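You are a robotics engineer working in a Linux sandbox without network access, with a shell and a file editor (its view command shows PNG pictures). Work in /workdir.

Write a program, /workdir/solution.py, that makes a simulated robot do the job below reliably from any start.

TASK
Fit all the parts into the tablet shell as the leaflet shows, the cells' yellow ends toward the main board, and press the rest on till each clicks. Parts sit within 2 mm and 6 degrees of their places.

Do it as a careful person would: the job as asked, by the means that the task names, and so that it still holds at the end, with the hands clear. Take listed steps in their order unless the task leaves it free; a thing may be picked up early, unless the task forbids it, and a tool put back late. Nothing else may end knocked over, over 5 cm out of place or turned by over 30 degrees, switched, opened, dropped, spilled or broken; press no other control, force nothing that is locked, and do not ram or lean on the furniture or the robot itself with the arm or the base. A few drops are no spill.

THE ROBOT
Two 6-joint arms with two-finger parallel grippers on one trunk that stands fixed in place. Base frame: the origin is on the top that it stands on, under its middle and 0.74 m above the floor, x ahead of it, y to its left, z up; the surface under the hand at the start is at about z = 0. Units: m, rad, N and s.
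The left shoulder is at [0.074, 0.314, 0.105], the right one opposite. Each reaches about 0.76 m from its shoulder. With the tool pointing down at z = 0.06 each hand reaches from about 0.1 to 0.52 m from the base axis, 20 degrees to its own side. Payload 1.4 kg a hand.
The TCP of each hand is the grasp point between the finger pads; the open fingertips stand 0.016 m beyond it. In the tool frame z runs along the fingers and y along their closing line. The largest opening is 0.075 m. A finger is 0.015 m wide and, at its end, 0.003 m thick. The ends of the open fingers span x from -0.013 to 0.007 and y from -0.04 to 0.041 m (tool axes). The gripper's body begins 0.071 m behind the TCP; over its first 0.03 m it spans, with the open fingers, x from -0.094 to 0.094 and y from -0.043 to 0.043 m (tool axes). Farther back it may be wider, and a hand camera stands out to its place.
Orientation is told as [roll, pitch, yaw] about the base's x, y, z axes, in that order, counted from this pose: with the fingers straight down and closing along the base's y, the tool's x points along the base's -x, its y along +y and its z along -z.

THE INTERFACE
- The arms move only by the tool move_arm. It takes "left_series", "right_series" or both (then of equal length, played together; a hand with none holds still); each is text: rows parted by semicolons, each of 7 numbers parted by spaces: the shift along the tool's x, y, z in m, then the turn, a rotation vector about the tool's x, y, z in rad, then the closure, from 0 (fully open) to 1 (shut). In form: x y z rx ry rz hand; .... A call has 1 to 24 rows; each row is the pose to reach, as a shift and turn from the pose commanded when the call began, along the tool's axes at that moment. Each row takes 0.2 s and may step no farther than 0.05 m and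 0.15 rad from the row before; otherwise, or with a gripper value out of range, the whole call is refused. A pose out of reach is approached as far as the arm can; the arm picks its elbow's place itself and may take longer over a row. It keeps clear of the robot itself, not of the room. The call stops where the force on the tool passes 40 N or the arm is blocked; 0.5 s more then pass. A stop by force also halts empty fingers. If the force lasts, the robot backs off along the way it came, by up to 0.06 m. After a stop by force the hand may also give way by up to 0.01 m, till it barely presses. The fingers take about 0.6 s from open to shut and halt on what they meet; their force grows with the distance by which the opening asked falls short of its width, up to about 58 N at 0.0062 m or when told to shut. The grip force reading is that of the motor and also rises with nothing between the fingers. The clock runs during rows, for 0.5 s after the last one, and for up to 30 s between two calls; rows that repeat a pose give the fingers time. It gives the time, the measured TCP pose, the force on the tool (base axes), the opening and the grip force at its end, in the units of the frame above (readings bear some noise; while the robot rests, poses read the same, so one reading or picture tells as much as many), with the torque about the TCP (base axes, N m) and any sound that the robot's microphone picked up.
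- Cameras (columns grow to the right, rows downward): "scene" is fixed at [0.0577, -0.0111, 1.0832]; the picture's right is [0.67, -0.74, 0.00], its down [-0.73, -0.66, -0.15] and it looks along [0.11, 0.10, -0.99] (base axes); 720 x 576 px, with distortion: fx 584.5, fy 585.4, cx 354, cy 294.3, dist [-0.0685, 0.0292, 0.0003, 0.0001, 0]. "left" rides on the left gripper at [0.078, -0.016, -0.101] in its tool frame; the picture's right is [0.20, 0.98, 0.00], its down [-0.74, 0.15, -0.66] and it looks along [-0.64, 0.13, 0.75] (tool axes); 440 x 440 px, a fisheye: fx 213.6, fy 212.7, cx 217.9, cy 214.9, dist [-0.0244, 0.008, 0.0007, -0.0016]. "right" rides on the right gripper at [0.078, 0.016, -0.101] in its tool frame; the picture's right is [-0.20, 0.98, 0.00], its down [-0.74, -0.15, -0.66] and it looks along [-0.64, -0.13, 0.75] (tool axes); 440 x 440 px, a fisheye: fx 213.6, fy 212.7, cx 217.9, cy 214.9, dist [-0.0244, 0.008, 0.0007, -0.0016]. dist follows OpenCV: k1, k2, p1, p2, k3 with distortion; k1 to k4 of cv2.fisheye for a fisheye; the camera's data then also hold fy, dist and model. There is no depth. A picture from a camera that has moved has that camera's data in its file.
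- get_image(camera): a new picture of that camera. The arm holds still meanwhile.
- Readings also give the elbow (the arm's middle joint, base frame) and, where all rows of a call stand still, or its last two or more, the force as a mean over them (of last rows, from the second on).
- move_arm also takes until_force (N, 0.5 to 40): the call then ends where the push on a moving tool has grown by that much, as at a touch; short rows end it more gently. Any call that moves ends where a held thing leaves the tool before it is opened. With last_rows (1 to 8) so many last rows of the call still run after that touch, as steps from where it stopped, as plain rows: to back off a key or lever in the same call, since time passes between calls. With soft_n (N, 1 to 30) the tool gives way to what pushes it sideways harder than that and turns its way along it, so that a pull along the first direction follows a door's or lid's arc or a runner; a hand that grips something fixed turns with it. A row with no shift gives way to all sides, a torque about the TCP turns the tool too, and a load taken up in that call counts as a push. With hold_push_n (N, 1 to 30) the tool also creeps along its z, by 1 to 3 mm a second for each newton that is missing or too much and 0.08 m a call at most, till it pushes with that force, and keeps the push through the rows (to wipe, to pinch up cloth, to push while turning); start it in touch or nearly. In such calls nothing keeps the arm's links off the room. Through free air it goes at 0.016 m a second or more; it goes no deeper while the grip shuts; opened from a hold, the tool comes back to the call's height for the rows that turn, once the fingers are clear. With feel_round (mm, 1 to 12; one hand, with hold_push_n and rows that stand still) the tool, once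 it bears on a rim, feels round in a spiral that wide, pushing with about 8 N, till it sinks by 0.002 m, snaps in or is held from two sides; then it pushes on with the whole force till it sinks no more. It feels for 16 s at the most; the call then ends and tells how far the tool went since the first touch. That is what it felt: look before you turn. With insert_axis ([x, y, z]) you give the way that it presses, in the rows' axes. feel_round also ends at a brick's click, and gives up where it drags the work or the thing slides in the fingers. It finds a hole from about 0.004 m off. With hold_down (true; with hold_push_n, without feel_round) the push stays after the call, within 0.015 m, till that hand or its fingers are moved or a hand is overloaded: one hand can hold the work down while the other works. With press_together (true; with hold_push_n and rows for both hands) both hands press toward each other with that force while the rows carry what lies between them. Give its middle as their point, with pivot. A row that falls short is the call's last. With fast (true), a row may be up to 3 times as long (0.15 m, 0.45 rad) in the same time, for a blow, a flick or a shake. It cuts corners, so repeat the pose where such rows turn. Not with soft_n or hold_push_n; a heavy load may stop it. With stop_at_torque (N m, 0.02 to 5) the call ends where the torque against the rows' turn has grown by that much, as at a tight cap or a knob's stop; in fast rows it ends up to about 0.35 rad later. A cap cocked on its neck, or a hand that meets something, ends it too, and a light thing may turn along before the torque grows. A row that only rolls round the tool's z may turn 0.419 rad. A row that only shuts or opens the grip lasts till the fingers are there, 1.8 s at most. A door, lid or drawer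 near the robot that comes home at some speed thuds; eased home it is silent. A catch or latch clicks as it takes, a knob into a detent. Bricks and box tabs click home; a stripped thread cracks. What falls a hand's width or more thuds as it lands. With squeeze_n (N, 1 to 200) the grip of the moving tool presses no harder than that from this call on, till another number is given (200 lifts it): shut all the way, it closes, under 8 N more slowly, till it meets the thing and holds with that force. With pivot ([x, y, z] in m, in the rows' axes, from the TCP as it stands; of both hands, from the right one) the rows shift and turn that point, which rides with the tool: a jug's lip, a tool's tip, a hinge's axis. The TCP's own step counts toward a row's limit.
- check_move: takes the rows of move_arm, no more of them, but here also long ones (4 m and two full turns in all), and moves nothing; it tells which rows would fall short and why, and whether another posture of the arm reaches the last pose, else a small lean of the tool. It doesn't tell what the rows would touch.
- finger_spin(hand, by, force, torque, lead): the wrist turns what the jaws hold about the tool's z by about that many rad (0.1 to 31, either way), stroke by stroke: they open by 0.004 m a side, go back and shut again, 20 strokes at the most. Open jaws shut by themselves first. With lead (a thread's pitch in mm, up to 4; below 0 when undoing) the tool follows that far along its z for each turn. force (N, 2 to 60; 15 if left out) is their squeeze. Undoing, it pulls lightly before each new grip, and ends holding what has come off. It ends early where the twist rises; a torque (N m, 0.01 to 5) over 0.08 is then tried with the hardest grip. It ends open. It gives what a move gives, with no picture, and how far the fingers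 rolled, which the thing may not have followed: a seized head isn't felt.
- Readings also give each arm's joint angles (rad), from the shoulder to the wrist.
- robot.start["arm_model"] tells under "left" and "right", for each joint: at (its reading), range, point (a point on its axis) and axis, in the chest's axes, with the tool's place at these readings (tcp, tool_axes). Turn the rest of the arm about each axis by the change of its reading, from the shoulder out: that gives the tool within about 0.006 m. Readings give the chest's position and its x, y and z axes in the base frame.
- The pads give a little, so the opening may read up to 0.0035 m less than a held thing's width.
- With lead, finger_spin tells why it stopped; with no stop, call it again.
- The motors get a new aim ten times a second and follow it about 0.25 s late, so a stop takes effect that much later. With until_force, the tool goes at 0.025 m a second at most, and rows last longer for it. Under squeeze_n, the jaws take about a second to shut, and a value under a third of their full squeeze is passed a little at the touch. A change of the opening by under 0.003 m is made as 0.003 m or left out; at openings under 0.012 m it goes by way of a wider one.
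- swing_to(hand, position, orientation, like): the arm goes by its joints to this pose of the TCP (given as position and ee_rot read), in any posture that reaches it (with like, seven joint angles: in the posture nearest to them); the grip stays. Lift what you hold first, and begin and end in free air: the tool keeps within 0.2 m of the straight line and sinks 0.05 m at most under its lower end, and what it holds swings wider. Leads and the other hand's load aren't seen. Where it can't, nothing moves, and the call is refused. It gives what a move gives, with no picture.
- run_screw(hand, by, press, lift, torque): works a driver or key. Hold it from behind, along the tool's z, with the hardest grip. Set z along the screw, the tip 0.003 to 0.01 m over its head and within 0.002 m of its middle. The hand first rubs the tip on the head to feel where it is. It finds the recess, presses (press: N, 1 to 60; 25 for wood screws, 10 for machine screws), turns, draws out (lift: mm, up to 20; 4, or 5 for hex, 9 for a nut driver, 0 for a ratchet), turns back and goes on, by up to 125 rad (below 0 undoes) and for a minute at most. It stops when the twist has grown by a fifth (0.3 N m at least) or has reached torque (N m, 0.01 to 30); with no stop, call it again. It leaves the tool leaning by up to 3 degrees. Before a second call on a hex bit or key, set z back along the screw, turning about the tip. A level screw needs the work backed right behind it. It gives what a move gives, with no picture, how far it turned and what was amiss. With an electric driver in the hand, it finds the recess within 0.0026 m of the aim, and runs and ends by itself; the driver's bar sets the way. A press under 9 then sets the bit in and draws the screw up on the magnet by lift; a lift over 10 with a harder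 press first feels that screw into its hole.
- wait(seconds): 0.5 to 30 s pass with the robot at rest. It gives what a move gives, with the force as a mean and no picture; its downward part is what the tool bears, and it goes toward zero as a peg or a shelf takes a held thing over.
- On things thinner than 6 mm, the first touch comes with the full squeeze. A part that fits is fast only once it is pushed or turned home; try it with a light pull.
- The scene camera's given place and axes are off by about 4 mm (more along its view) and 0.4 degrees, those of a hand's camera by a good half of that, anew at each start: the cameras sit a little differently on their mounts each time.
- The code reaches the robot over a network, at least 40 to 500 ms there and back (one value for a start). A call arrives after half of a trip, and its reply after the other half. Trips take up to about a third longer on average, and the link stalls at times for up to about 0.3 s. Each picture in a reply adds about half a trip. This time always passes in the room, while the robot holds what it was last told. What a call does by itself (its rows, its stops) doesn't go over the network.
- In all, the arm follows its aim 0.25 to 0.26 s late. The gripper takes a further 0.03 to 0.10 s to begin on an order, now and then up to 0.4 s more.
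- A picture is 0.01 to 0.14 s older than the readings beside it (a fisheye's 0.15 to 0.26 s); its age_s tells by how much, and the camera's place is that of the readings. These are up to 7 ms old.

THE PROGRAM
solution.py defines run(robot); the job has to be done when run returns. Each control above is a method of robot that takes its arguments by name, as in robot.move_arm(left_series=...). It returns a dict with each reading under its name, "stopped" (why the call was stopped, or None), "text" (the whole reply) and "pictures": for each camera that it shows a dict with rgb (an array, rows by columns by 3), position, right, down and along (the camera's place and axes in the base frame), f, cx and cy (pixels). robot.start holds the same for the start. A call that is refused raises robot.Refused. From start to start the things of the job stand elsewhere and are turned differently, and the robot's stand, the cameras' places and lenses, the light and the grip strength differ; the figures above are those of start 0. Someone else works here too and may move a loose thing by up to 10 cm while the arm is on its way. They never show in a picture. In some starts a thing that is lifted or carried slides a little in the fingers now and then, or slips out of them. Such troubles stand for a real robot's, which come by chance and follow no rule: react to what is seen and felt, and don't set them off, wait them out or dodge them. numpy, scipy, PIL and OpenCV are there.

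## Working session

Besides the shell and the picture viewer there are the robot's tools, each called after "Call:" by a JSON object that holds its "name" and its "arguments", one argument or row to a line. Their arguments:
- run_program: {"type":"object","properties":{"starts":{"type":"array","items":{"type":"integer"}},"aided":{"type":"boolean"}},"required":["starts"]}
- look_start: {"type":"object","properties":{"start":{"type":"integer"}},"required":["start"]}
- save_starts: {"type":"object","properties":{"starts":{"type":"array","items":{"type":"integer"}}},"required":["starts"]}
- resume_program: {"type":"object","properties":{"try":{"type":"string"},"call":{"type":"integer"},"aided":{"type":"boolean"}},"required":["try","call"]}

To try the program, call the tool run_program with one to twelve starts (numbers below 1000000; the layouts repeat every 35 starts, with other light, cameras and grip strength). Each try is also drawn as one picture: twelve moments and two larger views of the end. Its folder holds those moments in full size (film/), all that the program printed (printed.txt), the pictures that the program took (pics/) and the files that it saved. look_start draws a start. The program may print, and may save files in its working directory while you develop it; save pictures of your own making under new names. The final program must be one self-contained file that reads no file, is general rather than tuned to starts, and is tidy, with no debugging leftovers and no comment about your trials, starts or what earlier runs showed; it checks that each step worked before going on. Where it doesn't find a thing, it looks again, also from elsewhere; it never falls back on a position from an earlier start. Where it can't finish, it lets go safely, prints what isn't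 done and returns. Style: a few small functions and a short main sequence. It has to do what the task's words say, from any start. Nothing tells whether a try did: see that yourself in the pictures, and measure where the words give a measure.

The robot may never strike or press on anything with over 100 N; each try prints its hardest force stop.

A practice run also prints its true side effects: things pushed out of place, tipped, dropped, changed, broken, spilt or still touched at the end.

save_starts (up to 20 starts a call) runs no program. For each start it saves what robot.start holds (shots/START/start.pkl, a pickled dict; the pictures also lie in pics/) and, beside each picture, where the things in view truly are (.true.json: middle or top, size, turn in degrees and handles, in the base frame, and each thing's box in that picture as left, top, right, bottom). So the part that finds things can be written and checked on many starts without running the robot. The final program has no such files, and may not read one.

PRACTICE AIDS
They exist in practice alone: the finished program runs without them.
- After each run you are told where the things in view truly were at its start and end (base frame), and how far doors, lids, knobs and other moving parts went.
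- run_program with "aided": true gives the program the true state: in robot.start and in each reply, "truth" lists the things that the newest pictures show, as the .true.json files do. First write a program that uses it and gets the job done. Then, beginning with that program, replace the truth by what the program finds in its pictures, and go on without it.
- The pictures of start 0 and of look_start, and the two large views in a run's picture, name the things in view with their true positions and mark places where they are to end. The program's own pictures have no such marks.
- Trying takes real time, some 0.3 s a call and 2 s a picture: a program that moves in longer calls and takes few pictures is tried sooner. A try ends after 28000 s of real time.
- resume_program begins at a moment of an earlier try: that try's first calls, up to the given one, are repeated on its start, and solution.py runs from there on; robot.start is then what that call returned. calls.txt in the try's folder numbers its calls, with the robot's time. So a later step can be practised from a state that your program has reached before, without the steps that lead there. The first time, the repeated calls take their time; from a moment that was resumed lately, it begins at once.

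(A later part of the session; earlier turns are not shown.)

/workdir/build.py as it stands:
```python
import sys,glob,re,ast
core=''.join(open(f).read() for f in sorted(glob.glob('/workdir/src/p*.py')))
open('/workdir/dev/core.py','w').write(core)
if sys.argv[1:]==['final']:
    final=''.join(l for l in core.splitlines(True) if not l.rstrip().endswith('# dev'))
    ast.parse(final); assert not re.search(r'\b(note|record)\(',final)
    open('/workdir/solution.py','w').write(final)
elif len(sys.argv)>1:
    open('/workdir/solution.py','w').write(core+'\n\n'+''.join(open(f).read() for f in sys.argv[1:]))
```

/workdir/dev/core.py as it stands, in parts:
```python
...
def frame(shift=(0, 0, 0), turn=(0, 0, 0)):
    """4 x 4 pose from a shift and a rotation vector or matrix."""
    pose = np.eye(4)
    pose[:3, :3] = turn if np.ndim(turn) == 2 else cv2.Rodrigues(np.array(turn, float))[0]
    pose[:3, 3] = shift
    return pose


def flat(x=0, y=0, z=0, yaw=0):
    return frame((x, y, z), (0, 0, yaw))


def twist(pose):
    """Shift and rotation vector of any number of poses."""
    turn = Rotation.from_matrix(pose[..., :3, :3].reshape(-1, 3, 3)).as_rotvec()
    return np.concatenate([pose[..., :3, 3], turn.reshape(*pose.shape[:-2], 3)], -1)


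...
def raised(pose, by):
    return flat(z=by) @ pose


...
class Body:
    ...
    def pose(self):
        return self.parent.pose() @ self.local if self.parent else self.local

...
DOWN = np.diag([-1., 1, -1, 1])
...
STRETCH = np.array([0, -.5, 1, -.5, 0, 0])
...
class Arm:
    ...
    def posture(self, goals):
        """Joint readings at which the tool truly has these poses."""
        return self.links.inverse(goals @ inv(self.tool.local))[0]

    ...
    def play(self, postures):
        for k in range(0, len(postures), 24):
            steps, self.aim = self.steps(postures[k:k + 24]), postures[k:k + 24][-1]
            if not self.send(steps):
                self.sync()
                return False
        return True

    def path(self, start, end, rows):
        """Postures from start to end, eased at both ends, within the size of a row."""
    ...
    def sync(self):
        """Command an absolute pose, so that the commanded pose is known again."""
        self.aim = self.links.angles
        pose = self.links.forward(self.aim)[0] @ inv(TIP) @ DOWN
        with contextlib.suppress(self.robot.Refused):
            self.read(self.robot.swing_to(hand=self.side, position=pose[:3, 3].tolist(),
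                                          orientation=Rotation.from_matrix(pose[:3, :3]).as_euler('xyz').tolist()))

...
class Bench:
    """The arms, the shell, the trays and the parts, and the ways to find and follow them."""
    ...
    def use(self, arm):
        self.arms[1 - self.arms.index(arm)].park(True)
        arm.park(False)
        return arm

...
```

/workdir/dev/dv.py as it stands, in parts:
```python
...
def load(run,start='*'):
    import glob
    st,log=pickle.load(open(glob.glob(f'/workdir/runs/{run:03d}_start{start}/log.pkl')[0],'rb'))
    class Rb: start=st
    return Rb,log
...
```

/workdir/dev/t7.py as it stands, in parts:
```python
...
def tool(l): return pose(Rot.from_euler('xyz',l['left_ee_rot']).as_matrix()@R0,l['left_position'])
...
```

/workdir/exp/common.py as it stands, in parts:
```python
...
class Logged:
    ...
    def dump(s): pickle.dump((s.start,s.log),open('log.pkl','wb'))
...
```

```bash
cd /workdir && cat > exp/hop.py <<'E'
import pickle
def note(*a): pass
def record(*a): pass
def drive(self, targets, rows=1, anchor=False):
        travel = targets[-1] - ([self.links.angles] + targets)[-2]
        way, joints = np.sign(travel) * (abs(travel) > .001), np.arange(6)
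        side = (way > 0).astype(int)
        lead = np.where(way == 0, self.lag.mean(0), self.lag[side, joints])
        postures, start = [self.aim], self.links.angles
        for target in targets[:-1] + [targets[-1] + lead]:
            postures += self.path(postures[-1], target, rows)
        done, slip = self.play(postures[1:]), 0
        if done and anchor and self.links.angles[2] < .9:
            slip = STRETCH * np.clip(self.links.angles[2] - targets[-1][2], -.15, .15)
            self.aim = self.aim + slip
        left = targets[-1] + slip - self.links.angles
        gain = np.where(left * way > .8 * abs(travel), .8, .4)
        self.lag[side, joints] += gain * np.clip(left, -.006, .006) * (way != 0)
        self.lag = np.clip(self.lag, -.025, .025)
def run(robot):
    bench=Bench(robot); out=[]; rng=np.random.default_rng(1)
    for arm in bench.arms: arm.sync()
    arm=bench.use(bench.arms[0]); L=arm.links
    for r,lean in ((.53,-.3),(.515,-.3),(.5,-.3),(.47,-.3),(.3,0)):
        g=flat(*L.base[:2],.05,-.9)@flat(r)@frame(turn=(0,lean,0))@DOWN
        for policy in range(4):
            arm.sync(); arm.travel(raised(g,.03)); p=g
            for k in range(14):
                p=flat(*rng.normal(0,.0008,3))@g; q=arm.posture(p)
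                if policy<2: drive(arm,[q],2,policy==0)
                else: drive(arm,[q+np.array([[0,-.023,-.026,.029,0,0],[0,-.017,-.017,.018,0,0]][policy-2]),q],2)
                out.append((r,policy,k,q,L.angles-q,twist(inv(p)@arm.tool.pose()),(flat(yaw=.9)@(arm.tool.pose()-p))[:3,3]))
    pickle.dump(out,open('hop.pkl','wb'))
E
python3 build.py exp/hop.py
```

```text
(no output)
```

Call:
{"name": "run_program", "arguments": {
  "starts": [338,333],
  "aided": true
}}

```text
start 338: the program ran to its end; ended at 469 s after 324 calls; force stops 0; side effects: none; picture: runs/047_start338/film.png
truly, at the start (base frame, m): battery cell middle [0.427, 0.201, 0.006], turned -137.0 degrees; battery cell middle [0.442, 0.065, 0.002], turned 81.0 degrees; main board middle [0.163, -0.128, 0.007], turned 83.0 degrees; short ribbon middle [0.195, -0.18, 0.013], turned -88.0 degrees; short ribbon middle [0.196, -0.224, 0.013], turned -88.0 degrees; speaker box middle [0.312, 0.451, 0.015], turned -81.0 degrees; speaker box middle [0.319, 0.408, 0.015], turned -81.0 degrees; speaker box middle [0.326, 0.364, 0.015], turned -81.0 degrees; speaker box middle [0.333, 0.321, 0.015], turned -81.0 degrees; large camera middle [0.254, 0.375, 0.015], turned -81.0 degrees; small camera middle [0.262, 0.326, 0.015], turned -81.0 degrees; vibration motor middle [0.246, 0.424, 0.014], turned -81.0 degrees; charging board middle [0.192, -0.115, 0.014], turned 92.0 degrees; long ribbon middle [0.331, -0.224, 0.013], turned -88.0 degrees; long shield can middle [0.262, -0.165, 0.013], turned -88.0 degrees; short shield can middle [0.26, -0.105, 0.013], turned -88.0 degrees
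truly, at the end (base frame, m): battery cell middle [0.427, 0.201, 0.006], turned -137.0 degrees; battery cell middle [0.442, 0.065, 0.002], turned 81.0 degrees; main board middle [0.163, -0.128, 0.007], turned 83.0 degrees; short ribbon middle [0.195, -0.18, 0.013], turned -88.0 degrees; short ribbon middle [0.196, -0.224, 0.013], turned -88.0 degrees; speaker box middle [0.312, 0.451, 0.015], turned -81.0 degrees; speaker box middle [0.319, 0.408, 0.015], turned -81.0 degrees; speaker box middle [0.326, 0.364, 0.015], turned -81.0 degrees; speaker box middle [0.333, 0.321, 0.015], turned -81.0 degrees; large camera middle [0.254, 0.375, 0.015], turned -81.0 degrees; small camera middle [0.262, 0.326, 0.015], turned -81.0 degrees; vibration motor middle [0.246, 0.424, 0.014], turned -81.0 degrees; charging board middle [0.192, -0.115, 0.014], turned 92.0 degrees; copper heat spreader middle [0.311, -0.134, 0.013], turned -88.0 degrees; parts board middle [0.274, -0.16, 0.006], turned -88.0 degrees; parts board middle [0.338, 0.388, 0.006], turned -81.0 degrees

start 333: the program ran to its end; ended at 381 s after 324 calls; force stops 0; side effects: none; picture: runs/047_start333/film.png
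truly, at the start (base frame, m): battery cell middle [0.441, -0.304, 0.002], turned 142.0 degrees; battery cell middle [0.189, -0.27, 0.002], turned 158.0 degrees; main board middle [0.151, -0.41, 0.002], turned 148.0 degrees; short ribbon middle [0.214, -0.597, 0.013], turned -100.0 degrees; short ribbon middle [0.207, -0.64, 0.013], turned -100.0 degrees; speaker box middle [0.17, -0.011, 0.015], turned -61.0 degrees; speaker box middle [0.191, -0.05, 0.015], turned -61.0 degrees; speaker box middle [0.212, -0.088, 0.015], turned -61.0 degrees; speaker box middle [0.234, -0.127, 0.015], turned -61.0 degrees; large camera middle [0.14, -0.103, 0.015], turned -61.0 degrees; small camera middle [0.165, -0.147, 0.015], turned -61.0 degrees; vibration motor middle [0.116, -0.059, 0.014], turned -61.0 degrees; charging board middle [0.225, -0.532, 0.014], turned 80.0 degrees; long ribbon middle [0.339, -0.667, 0.013], turned -100.0 degrees; long shield can middle [0.283, -0.595, 0.013], turned -100.0 degrees; short shield can middle [0.294, -0.536, 0.013], turned -100.0 degrees
truly, at the end (base frame, m): battery cell middle [0.441, -0.304, 0.002], turned 142.0 degrees; battery cell middle [0.189, -0.27, 0.002], turned 158.0 degrees; main board middle [0.151, -0.41, 0.002], turned 148.0 degrees; short ribbon middle [0.214, -0.597, 0.013], turned -100.0 degrees; short ribbon middle [0.207, -0.64, 0.013], turned -100.0 degrees; speaker box middle [0.17, -0.011, 0.015], turned -61.0 degrees; speaker box middle [0.191, -0.05, 0.015], turned -61.0 degrees; speaker box middle [0.212, -0.088, 0.015], turned -61.0 degrees; large camera middle [0.14, -0.103, 0.015], turned -61.0 degrees; vibration motor middle [0.116, -0.059, 0.014], turned -61.0 degrees; charging board middle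 [0.225, -0.532, 0.014], turned 80.0 degrees; long ribbon middle [0.339, -0.667, 0.013], turned -100.0 degrees; long shield can middle [0.283, -0.595, 0.013], turned -100.0 degrees; short shield can middle [0.294, -0.536, 0.013], turned -100.0 degrees; copper heat spreader middle [0.338, -0.574, 0.013], turned -100.0 degrees; blue test lead middle [0.294, 0.16, 0.002]
```

```bash
cd /workdir && cat > dev/t121.py <<'E'
import pickle,glob,sys,numpy as np
np.set_printoptions(precision=1,suppress=True,linewidth=200)
for f in sorted(glob.glob('/workdir/runs/%s*/hop.pkl'%sys.argv[1])):
    D=pickle.load(open(f,'rb'))
    for r in sorted({d[0] for d in D})[::-1]:
        s=[]
        for p in sorted({d[1] for d in D}):
            e=np.array([d[6] for d in D if d[0]==r and d[1]==p])*1e3
            s.append('%s max%.1f'%(np.sqrt((e**2).mean(0)),abs(e[:,2]).max()))
        print('J3 %.2f'%[d[3][2] for d in D if d[0]==r][0],' | '.join(s))
E
python3 dev/t121.py 047
```

```text
J3 0.32 [2.4 0.9 3.9] max7.4 | [1.8 0.7 6.7] max13.8 | [2.7 1.  7.9] max18.6 | [1.7 1.  5.3] max8.9
J3 0.68 [2.6 0.8 5.8] max11.5 | [1.1 0.4 2.9] max4.8 | [0.9 0.5 3.3] max6.2 | [1.2 0.5 3.2] max6.1
J3 0.89 [0.9 0.4 3.1] max6.5 | [1.  0.5 1.9] max3.8 | [0.8 0.8 2.8] max7.4 | [0.5 0.7 2.8] max7.0
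J3 1.17 [1.  0.4 1.6] max4.5 | [1.1 0.7 0.8] max1.6 | [0.8 0.5 1.5] max4.0 | [0.7 0.8 1.4] max3.4
J3 1.71 [1.1 0.8 1.4] max2.3 | [0.8 0.4 1. ] max2.3 | [0.7 0.5 0.8] max1.8 | [0.6 0.4 1. ] max2.6
J3 0.32 [1.1 0.8 3.9] max5.6 | [2.6 0.6 7.7] max12.2 | [ 2.   0.9 11.5] max17.3 | [1.7 1.  7.8] max13.7
J3 0.68 [0.8 0.5 2.6] max4.7 | [0.8 0.5 2.2] max3.6 | [1.3 1.1 3. ] max6.4 | [0.9 0.7 3.6] max5.3
J3 0.89 [2.7 0.5 5.8] max11.2 | [1.7 0.6 3.2] max5.4 | [1.5 0.9 2.5] max6.1 | [0.9 0.6 2.6] max4.1
J3 1.17 [1.4 0.5 1.7] max2.9 | [1.  0.7 1.7] max3.6 | [1.1 0.7 2.4] max6.7 | [0.9 0.7 2.4] max5.2
J3 1.71 [0.7 1.  1.5] max4.4 | [1.  0.4 1.1] max3.3 | [0.7 0.6 0.7] max1.9 | [0.5 0.5 1. ] max2.2
```

```bash
cd /workdir/dev && python3 - <<'E'
import pickle,numpy as np
np.set_printoptions(precision=1,suppress=True,linewidth=200)
for s in (333,338):
  D=pickle.load(open('/workdir/runs/047_start%d/hop.pkl'%s,'rb'))
  for r,p in ((.5,2),(.5,1),(.53,1)):
    d=[x for x in D if x[0]==r and x[1]==p]
    print(s,r,p)
    for j in (1,2,3): print('  J%d'%(j+1),np.round(np.array([x[4][j] for x in d])*1e3).astype(int))
    print('  z ',np.array([x[6][2] for x in d])*1e3)
E
```

```text
333 0.5 2
  J2 [ 5  0 -5  3  5  3 -2 -3 -5  3 -6 -2  6  4]
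  J3 [ 19   4  14  -5 -12  16   4  16   3  -3   1   7  -8  -2]
  J4 [-11  -3 -10   7  10 -11  -2 -10   1   5  -2  -4   3   2]
  z  [-7.4 -0.9 -1.1 -0.1  0.7 -5.7 -0.2 -2.4  1.4 -1.   2.7 -0.7 -1.  -1.1]
333 0.5 1
  J2 [18  3  3 -2  0  0  1  3 10 -5  2  1  1 -4]
  J3 [-19  -6 -13   4  -9   5 -13  -7 -13   6 -12  -3 -11  -1]
  J4 [16  1  2 -7  7 -4  9  0  7 -4  8 -1  5  1]
  z  [-3.8  0.2  2.  -0.   2.2 -1.4  2.8  0.6 -1.4  0.7  2.1  0.5  2.6  2.1]
333 0.53 1
  J2 [-22 -20  -5  -5  -3   0   9  -3   3   0 -11 -14  -3  12]
  J3 [ 47  94  31  62  17  27 -15   6  27 -11  31  60  19 -11]
  J4 [-27 -49 -20 -31 -10 -12  15  -6 -15  12 -25 -23  -3   5]
  z  [ -0.8 -13.8  -5.1 -13.4  -2.6  -6.9  -0.9  -0.   -8.1   2.7  -1.9  -8.6  -3.6  -3.1]
338 0.5 2
  J2 [  2  -1  -8  -4   0   6  -6 -11  -5   3  -1   1   8   3]
  J3 [ 11   8  15  12  -4  12  23  29   5   2   4   8 -10   2]
  J4 [ -5  -1 -13  -7   2  -7 -13 -13   4   2   4  -7   9 -10]
  z  [-4.1 -1.5 -0.2 -1.1  1.2 -6.1 -3.1 -2.3  0.6 -2.3 -0.7 -2.5 -1.4 -1.8]
338 0.5 1
  J2 [13  2 -3  0  1  0  1 10 10  0  9  7 -1  0]
  J3 [-16 -19   3  -3  -1  13 -20  -2 -12 -21 -12   6  -5   5]
  J4 [16  1 -3  2  8 -5 14  6  9 16  7  8  3 -3]
  z  [-2.3  4.3  0.5  1.  -0.3 -3.5  4.4 -4.4 -1.6  5.4 -1.3 -5.2  2.  -1.6]
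338 0.53 1
  J2 [-55 -35 -32  -8   8   7  12  12  10  13  14  12  15   4]
  J3 [ 95  64  60  19 -18 -42 -65 -67 -67 -67 -69 -69 -44  -4]
  J4 [-51 -34 -34  -9  12  20  27  26  27  25  24  25  14  -2]
  z  [ 3.8  1.5  0.8 -0.7  0.2  7.  10.5 11.2 12.2 10.4 10.6 11.9  3.9 -1.1]
```

```bash
cd /workdir && wc -l src/* && cat src/p5_arm.py
```

```text
  103 src/p1_geometry.py
  141 src/p2_shapes.py
   77 src/p3_belief.py
  282 src/p4_vision.py
   58 src/p4b_search.py
  276 src/p5_arm.py
  313 src/p6_bench.py
  181 src/p7_plan.py
  346 src/p8_job.py
 1777 total


# ---------------------------------------------------------------- arms

DOWN = np.diag([-1., 1, -1, 1])
TIP = flat(0, 0, .017)
OPEN = .075
JOINTS = [0, 1, 3, 4, 5, 6]
SLOP = np.array([2.5, 2.5, 2.5, 12, 12, 12])
CRUISE = .06
SQUEEZE = 18
MARGIN = .07
UPRIGHT = np.array([0, -.15, 1.1, .7, np.pi / 2, 0])
STRETCH = np.array([0, -.5, 1, -.5, 0, 0])
LEEWAY = (.006, 0, 0), (0, .006, 0), (-.006, 0, 0), (0, -.006, 0), (0, 0, .025)


def camera_pose(picture):
    axes = np.transpose([picture['right'], picture['down'], picture['along']])
    return frame(picture['position'], Rotation.from_matrix(axes).as_matrix())


class Linkage(Body):
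    """The tool where the joint readings put it once their unknown offsets are added."""

    def __init__(self, world, model, chest):
        super().__init__(world, None, np.eye(4), [60] * 6)
        axes, points = unit(np.array(model['axis'])[JOINTS]), np.array(model['point'])[JOINTS] + chest
        self.rest, self.limits = np.array(model['at'])[JOINTS], np.array(model['range'])[JOINTS].T
        self.limits[0, 2] = max(self.limits[0, 2], .25)
        self.tcp = frame(np.add(model['tcp'], chest), Rotation.from_matrix(np.transpose(model['tool_axes'])).as_matrix()) @ TIP
        self.screws = np.zeros((6, 4, 4))
        self.screws[:, :3, :3] = np.cross(np.eye(3), axes[:, None])
        self.screws[:, :3, 3] = np.cross(points, axes)
        self.base, self.sense = points[0], np.sign(axes[0, 2])
        self.points = np.c_[points, np.ones(6)] @ inv(self.tcp).T
        self.angles, self.offsets = self.rest, np.zeros(6)

    def nudge(self, step):
        self.offsets = self.offsets + step
        self.local, self.basis = self.forward(self.angles + self.offsets)

    def forward(self, angles):
        """Tool poses and Jacobians (tool axes) for any number of postures."""
        turn = (angles - self.rest)[..., None, None]
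        links = np.eye(4) + np.sin(turn) * self.screws + (1 - np.cos(turn)) * (self.screws @ self.screws)
        pose, columns = np.broadcast_to(self.tcp, links.shape[:-3] + (4, 4)), []
        for k in reversed(range(6)):
            columns.insert(0, (inv(pose) @ self.screws[k] @ pose)[..., [0, 1, 2, 2, 0, 1], [3, 3, 3, 1, 2, 0]])
            pose = links[..., k, :, :] @ pose
        return pose, np.stack(columns, -1)

    def joint(self, angles, k):
        """Where a joint is."""
        return self.forward(np.where(np.arange(6) < k, angles + self.offsets, self.rest))[0] @ self.points[k]

    def inverse(self, goals, angles=None):
        """Joint readings that bring the fingertips to any number of poses, and what they miss them by.

        Where a joint meets its limit, the orientation gives way and not the position."""
        if angles is None:
            wrist = (goals @ [-.044, 0, -.187, 1])[..., :3] - self.base
            swing = np.arctan2(wrist[..., 1], wrist[..., 0])
            roll = (swing - np.arctan2(-goals[..., 0, 1], goals[..., 1, 1]) + np.pi) % (2 * np.pi) - np.pi
            angles = np.stack(np.broadcast_arrays(self.sense * swing, .4, 1.6, 1.1, np.pi / 2, self.sense * roll), -1)
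        low, high, weight = self.limits[0] + MARGIN, self.limits[1] - MARGIN, np.repeat([1, .03], 3)
        for _ in range(25):
            angles = np.clip(angles, low, high)
            pose, jacobian = self.forward(angles + self.offsets)
            miss, free = twist(inv(pose) @ goals), True
            for _ in range(2):
                back = np.swapaxes(jacobian * weight[:, None] * free, -1, -2)
                normal = back @ np.swapaxes(back, -1, -2) + 1e-6 * np.eye(6)
                step = np.linalg.solve(normal, back @ (miss * weight)[..., None])[..., 0]
                free = np.where(step > 0, angles < high, angles > low)[..., None, :]
            if abs(step).max() < 1e-5:
                break
            angles = angles + step / np.maximum(1, abs(step).max(-1, keepdims=True) / .4)
        return np.clip(angles, low, high), miss


class Arm:
    def __init__(self, robot, world, side, sounds):
        self.robot, self.world, self.side, self.sounds = robot, world, side, sounds
        start = robot.start
        self.links = Linkage(world, start['arm_model'][side], np.array(start['chest position']))
        self.tool = Body(world, self.links, np.eye(4), SLOP)
        self.fingers = [Body(world, self.tool, np.eye(4), [0] * 6, finger_shape(s)) for s in (-1, 1)]
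        self.barred, self.parked, self.leant = [], False, False
        self.read(start)
        self.aim, self.opening = self.links.angles, self.width
        self.lag = np.array([[-3, -12, -5, -3, -4, -4.5], [3, 10, 6, 3, 4, 4.5]]) * MM
        self.camera = Camera(world, self.tool, inv(self.reading) @ camera_pose(start['pictures'][side]), [2.5] * 3 + [5] * 3)

    def read(self, reply):
        """Take over a reply's readings; the farther the arm went, the less is known of its play."""
        links, value = self.links, lambda name: np.array(reply[f'{self.side}_{name}'])
        self.reading = frame(value('position'), Rotation.from_euler('xyz', value('ee_rot')).as_matrix()) @ DOWN @ TIP
        before, angles = links.angles, value('joint angles')[JOINTS]
        pose, jacobian = links.forward(angles)
        links.angles = angles + np.linalg.lstsq(jacobian, twist(inv(pose) @ self.reading), .01)[0] / 2
        links.nudge(0)
        keep, cov = min(.95, np.exp(-norm(links.angles - before))), self.world.cov
        cov[self.tool.slot] *= keep
        cov[:, self.tool.slot] *= keep
        self.tool.local = untwist(keep * twist(self.tool.local))
        self.tool.loosen(np.sqrt(1 - keep ** 2) * SLOP)
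        self.width, self.force = float(value('grip_width')), value('contact_force')
        for finger, side in zip(self.fingers, (-1, 1)):
            finger.put(self.tool, flat(y=side * self.width / 2), [0, .2, 0, 0, 0, 0])
        for line in re.findall('heard: (.*)', reply['text']):
            self.sounds += re.findall('snap|pop', line)

    def posture(self, goals):
        """Joint readings at which the tool truly has these poses."""
        return self.links.inverse(goals @ inv(self.tool.local))[0]

    def series(self, steps):
        closure = np.clip(1 - self.opening / OPEN, 0, 1)
        return {self.side + '_series': ';'.join(' '.join(f'{value:.6f}' for value in (*step, closure)) for step in steps)}

    def steps(self, postures):
        """The rows that lead from the present aim through these postures."""
        steps = twist(TIP @ inv(self.links.forward(self.aim)[0]) @ self.links.forward(np.array(postures))[0] @ inv(TIP))
        for before, turn in zip(steps[:, 3:], steps[1:, 3:]):
            if norm(turn - before) > np.pi:
                turn -= 2 * np.pi * unit(turn)
        return steps

    def send(self, steps, **options):
        """Play rows, each a shift and turn of the TCP; false if the call was stopped or fell short."""
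        try:
            reply = self.robot.move_arm(**self.series(steps), **options)
        except self.robot.Refused:
            note('   ! refused [refused')  # dev
            return False
        self.read(reply)
        self.leant = bool(re.search('leant on|on something outside', reply['text']))
        return not (reply['stopped'] or self.leant or 'out of reach' in reply['text'])

    def play(self, postures):
        for k in range(0, len(postures), 24):
            steps, self.aim = self.steps(postures[k:k + 24]), postures[k:k + 24][-1]
            if not self.send(steps):
                self.sync()
                return False
        return True

    def path(self, start, end, rows):
        """Postures from start to end, eased at both ends, within the size of a row."""
        while True:
            share = np.linspace(0, 1, rows + 1)[:, None]
            postures = start + (end - start) * (share - .5 * np.sin(2 * np.pi * share) / (2 * np.pi))
            poses = self.links.forward(postures)[0] @ inv(TIP)
            steps = twist(inv(poses[:-1]) @ poses[1:])
            sizes = np.c_[norm(steps[:, :3], axis=1) / .048, norm(steps[:, 3:], axis=1) / .145, abs(np.diff(postures, axis=0)) / .16]
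            excess = sizes.max()
            if excess <= 1:
                return list(postures[1:])
            rows = max(rows + 1, int(rows * excess))

    def drive(self, targets, rows=1):
        """Move through these postures; the last aim lies beyond its own by what friction holds back."""
        travel = targets[-1] - ([self.links.angles] + targets)[-2]
        way, joints = np.sign(travel) * (abs(travel) > .001), np.arange(6)
        side = (way > 0).astype(int)
        lead = np.where(way == 0, self.lag.mean(0), self.lag[side, joints])
        postures, start = [self.aim], self.links.angles
        for target in targets[:-1] + [targets[-1] + lead]:
            postures += self.path(postures[-1], target, rows)
        done, slip = self.play(postures[1:]), 0
        if done and self.links.angles[2] < .9:
            # Nearly straight, the elbow takes its own place: the aim is then where it went.
            slip = STRETCH * np.clip(self.links.angles[2] - targets[-1][2], -.15, .15)
            self.aim = self.aim + slip
        if done and abs(self.links.angles - self.aim).max() > .035:
            note('   late', self.links.angles - self.aim)  # dev
            done = self.play([self.aim] * 3) and abs(self.links.angles - self.aim).max() < .035
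            if not done:
                self.sync()
        if self.leant:
            self.barred.append(targets[-1])
            self.play(self.path(self.aim, start, 2))
        if done and self.tool.pose()[2, 3] > .002:
            left = targets[-1] + slip - self.links.angles
            gain = np.where(left * way > .8 * abs(travel), .8, .4)
            self.lag[side, joints] += gain * np.clip(left, -.006, .006) * (way != 0)
            self.lag = np.clip(self.lag, -.025, .025)
        return done

    def go(self, goal, rows=2):
        return self.drive([self.posture(goal)], rows)

    def route(self, goal):
        """Postures that rise, cross the table without swinging wide, and come down to a pose."""
        start, base = self.tool.pose(), self.links.base[:2]
        if norm(twist(inv(start) @ goal) / [.03, .03, .1, .5, .5, .5]) < 1:
            return [self.posture(goal)]
        ends = np.array([raised(pose, max(0, CRUISE - pose[2, 3])) for pose in (start, goal)])
        first, last = self.posture(ends)
        share = np.linspace(0, 1, 2 + int(abs(last - first)[[0, 1]].max() / .35))[:, None]
        postures = first + (last - first) * share
        poses = self.links.forward(postures + self.links.offsets)[0]
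        chord = poses[0, :3, 3] + (poses[-1, :3, 3] - poses[0, :3, 3]) * share
        out = poses[:, :2, 3] - base
        radius = np.minimum(norm(out, axis=1), np.maximum(.2, norm(chord[:, :2] - base, axis=1)))
        radius[1:-1] = np.maximum(radius[1:-1], .17)
        poses[:, :3, 3] = np.c_[base + unit(out) * radius[:, None], chord[:, 2]]
        return [*self.links.inverse(poses, postures)[0]] + [self.posture(goal)] * int(goal[2, 3] < CRUISE)

    def travel(self, goal):
        return self.drive(self.route(goal))

    def admits(self, goal):
        """Ask the robot whether it would bring the tool to a pose and a little around it; what it won't is avoided from then on."""
        postures = [self.aim] + self.route(goal)
        postures = np.concatenate([np.linspace(a, b, 2 + int(abs(b - a).max() / .5))[1:] for a, b in zip(postures, postures[1:])])[-19:]
        around = self.posture(np.array([flat(*shift) @ goal for shift in LEEWAY]))
        text = self.robot.check_move(**self.series(self.steps([*postures, *around])))['text']
        if any(int(row) >= len(postures) for row in re.findall(r'(\d+) \(row', text)):
            self.barred.append(postures[-1])
            return False
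        return True

    def grip(self, opening, squeeze=SQUEEZE):
        self.opening = opening
        return self.send(np.zeros((2, 6)), squeeze_n=squeeze)

    def push(self, force, by=(0, 0, 0), rows=8):
        """Press straight down with the fingertips, and shift them meanwhile."""
        axes, shares = self.tool.pose()[:3, :3], np.minimum(1, np.arange(1, rows + 1) / (rows - 3))
        return self.send(np.outer(shares, [*by @ axes, 0, 0, 0]), hold_push_n=force, insert_axis=(-axes[2]).tolist())

    def shift(self, by, shares):
        """Move the aim by these shares of a shift, wherever it lies."""
        return self.send(np.outer(shares, [*by @ self.tool.pose()[:3, :3], 0, 0, 0]))

    def ease(self):
        """Take the pressure off and come clear, away from the arm's base if the way up is blocked."""
        height, aside = self.reading[2, 3], np.zeros(2)
        for _ in range(8):
            if not self.shift((*aside, .015), (1, 2, 3)):
                aside += .002 * unit(self.reading[:2, 3] - self.links.base[:2])
            if self.reading[2, 3] > height + .012:
                break
        self.sync()

    def rise(self, height, rows=2):
        if not self.go(raised(self.tool.pose(), height), rows):
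            self.ease()

    def sync(self):
        """Command an absolute pose, so that the commanded pose is known again."""
        self.aim = self.links.angles
        pose = self.links.forward(self.aim)[0] @ inv(TIP) @ DOWN
        with contextlib.suppress(self.robot.Refused):
            self.read(self.robot.swing_to(hand=self.side, position=pose[:3, 3].tolist(),
                                          orientation=Rotation.from_matrix(pose[:3, :3]).as_euler('xyz').tolist()))

    def park(self, parked):
        """Stand the arm upright, out of the other's way, or bring it down again."""
        folded = flat(*self.links.base[:2], .14) @ flat(.2) @ DOWN
        if parked and not self.parked:
            self.parked = self.travel(folded)
            if self.parked:
                self.drive([UPRIGHT])
        elif self.parked and not parked:
            self.parked = False
            self.drive([self.posture(folded)])

    def rest(self):
        self.read(self.robot.wait(seconds=.5))

    def view(self):
        time.sleep(.2)
        return View(self.robot.get_image(camera=self.side)['pictures'][self.side], self.camera)
```

```bash
cd /workdir && cat build.py && cat exp/main.py
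```

```text
import sys,glob,re,ast
core=''.join(open(f).read() for f in sorted(glob.glob('/workdir/src/p*.py')))
open('/workdir/dev/core.py','w').write(core)
if sys.argv[1:]==['final']:
    final=''.join(l for l in core.splitlines(True) if not l.rstrip().endswith('# dev'))
    ast.parse(final); assert not re.search(r'\b(note|record)\(',final)
    open('/workdir/solution.py','w').write(final)
elif len(sys.argv)>1:
    open('/workdir/solution.py','w').write(core+'\n\n'+''.join(open(f).read() for f in sys.argv[1:]))
import pickle,traceback,os
np.set_printoptions(precision=2,suppress=True,linewidth=220)
class Logged:
    def __init__(s,robot): s.robot=robot; s.start=robot.start; s.Refused=robot.Refused; s.calls=[]; s.t=0; s.fits=[]; s.out=open('log.txt','w',buffering=1)
    def __getattr__(s,name):
        def call(**k):
            try: r=getattr(s.robot,name)(**k)
            except s.Refused as e: s.calls.append((name,k,str(e))); raise
            s.t=r.get('t',s.t); s.calls.append((name,k,{a:b for a,b in r.items() if a!='pictures'}))
            for p in r.get('pictures',{}).values(): p['call']=len(s.calls)
            x=[l for l in r['text'].split('\n') if l and not l.startswith(('left_','right_','chest','t:','taken')) and 'joints allow' not in l and 'went since' not in l and l!='heard: snap' and not l.startswith(('every row','stops so far','head pan','hardest press'))]
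            if x: note('   !',name,str(x)[:300])
            return r
        return call
def note(*a): print('%4d %4d'%(len(LOG.calls),LOG.t),*a,file=LOG.out)
def record(what,view,sk,name,*a):
    if sk is None: return
    LOG.fits.append((what,{k:v for k,v in view.picture.items() if k!='rgb'},view.camera.gain,view.camera.pose(),name,a,[(getattr(b,'name','finger'),b.slot.start,b.pose(),getattr(b.parent,'name',None if b.parent is None else 'tool'),b.local) for b in sk.bodies]))
    LOG.last=LOG.__dict__.get('last',[]); print('            .',what,str(name).replace(' ','_'),*['%.2f'%x if abs(x)<1.01 else '%.0f'%x for x in a],file=LOG.out)
job=run
def run(robot):
    global LOG; LOG=Logged(robot)
    try: job(LOG)
    except Exception: note(traceback.format_exc())
    finally: note('END cpu',time.process_time()); pickle.dump((LOG.calls,LOG.fits),open('log.pkl','wb'))
```

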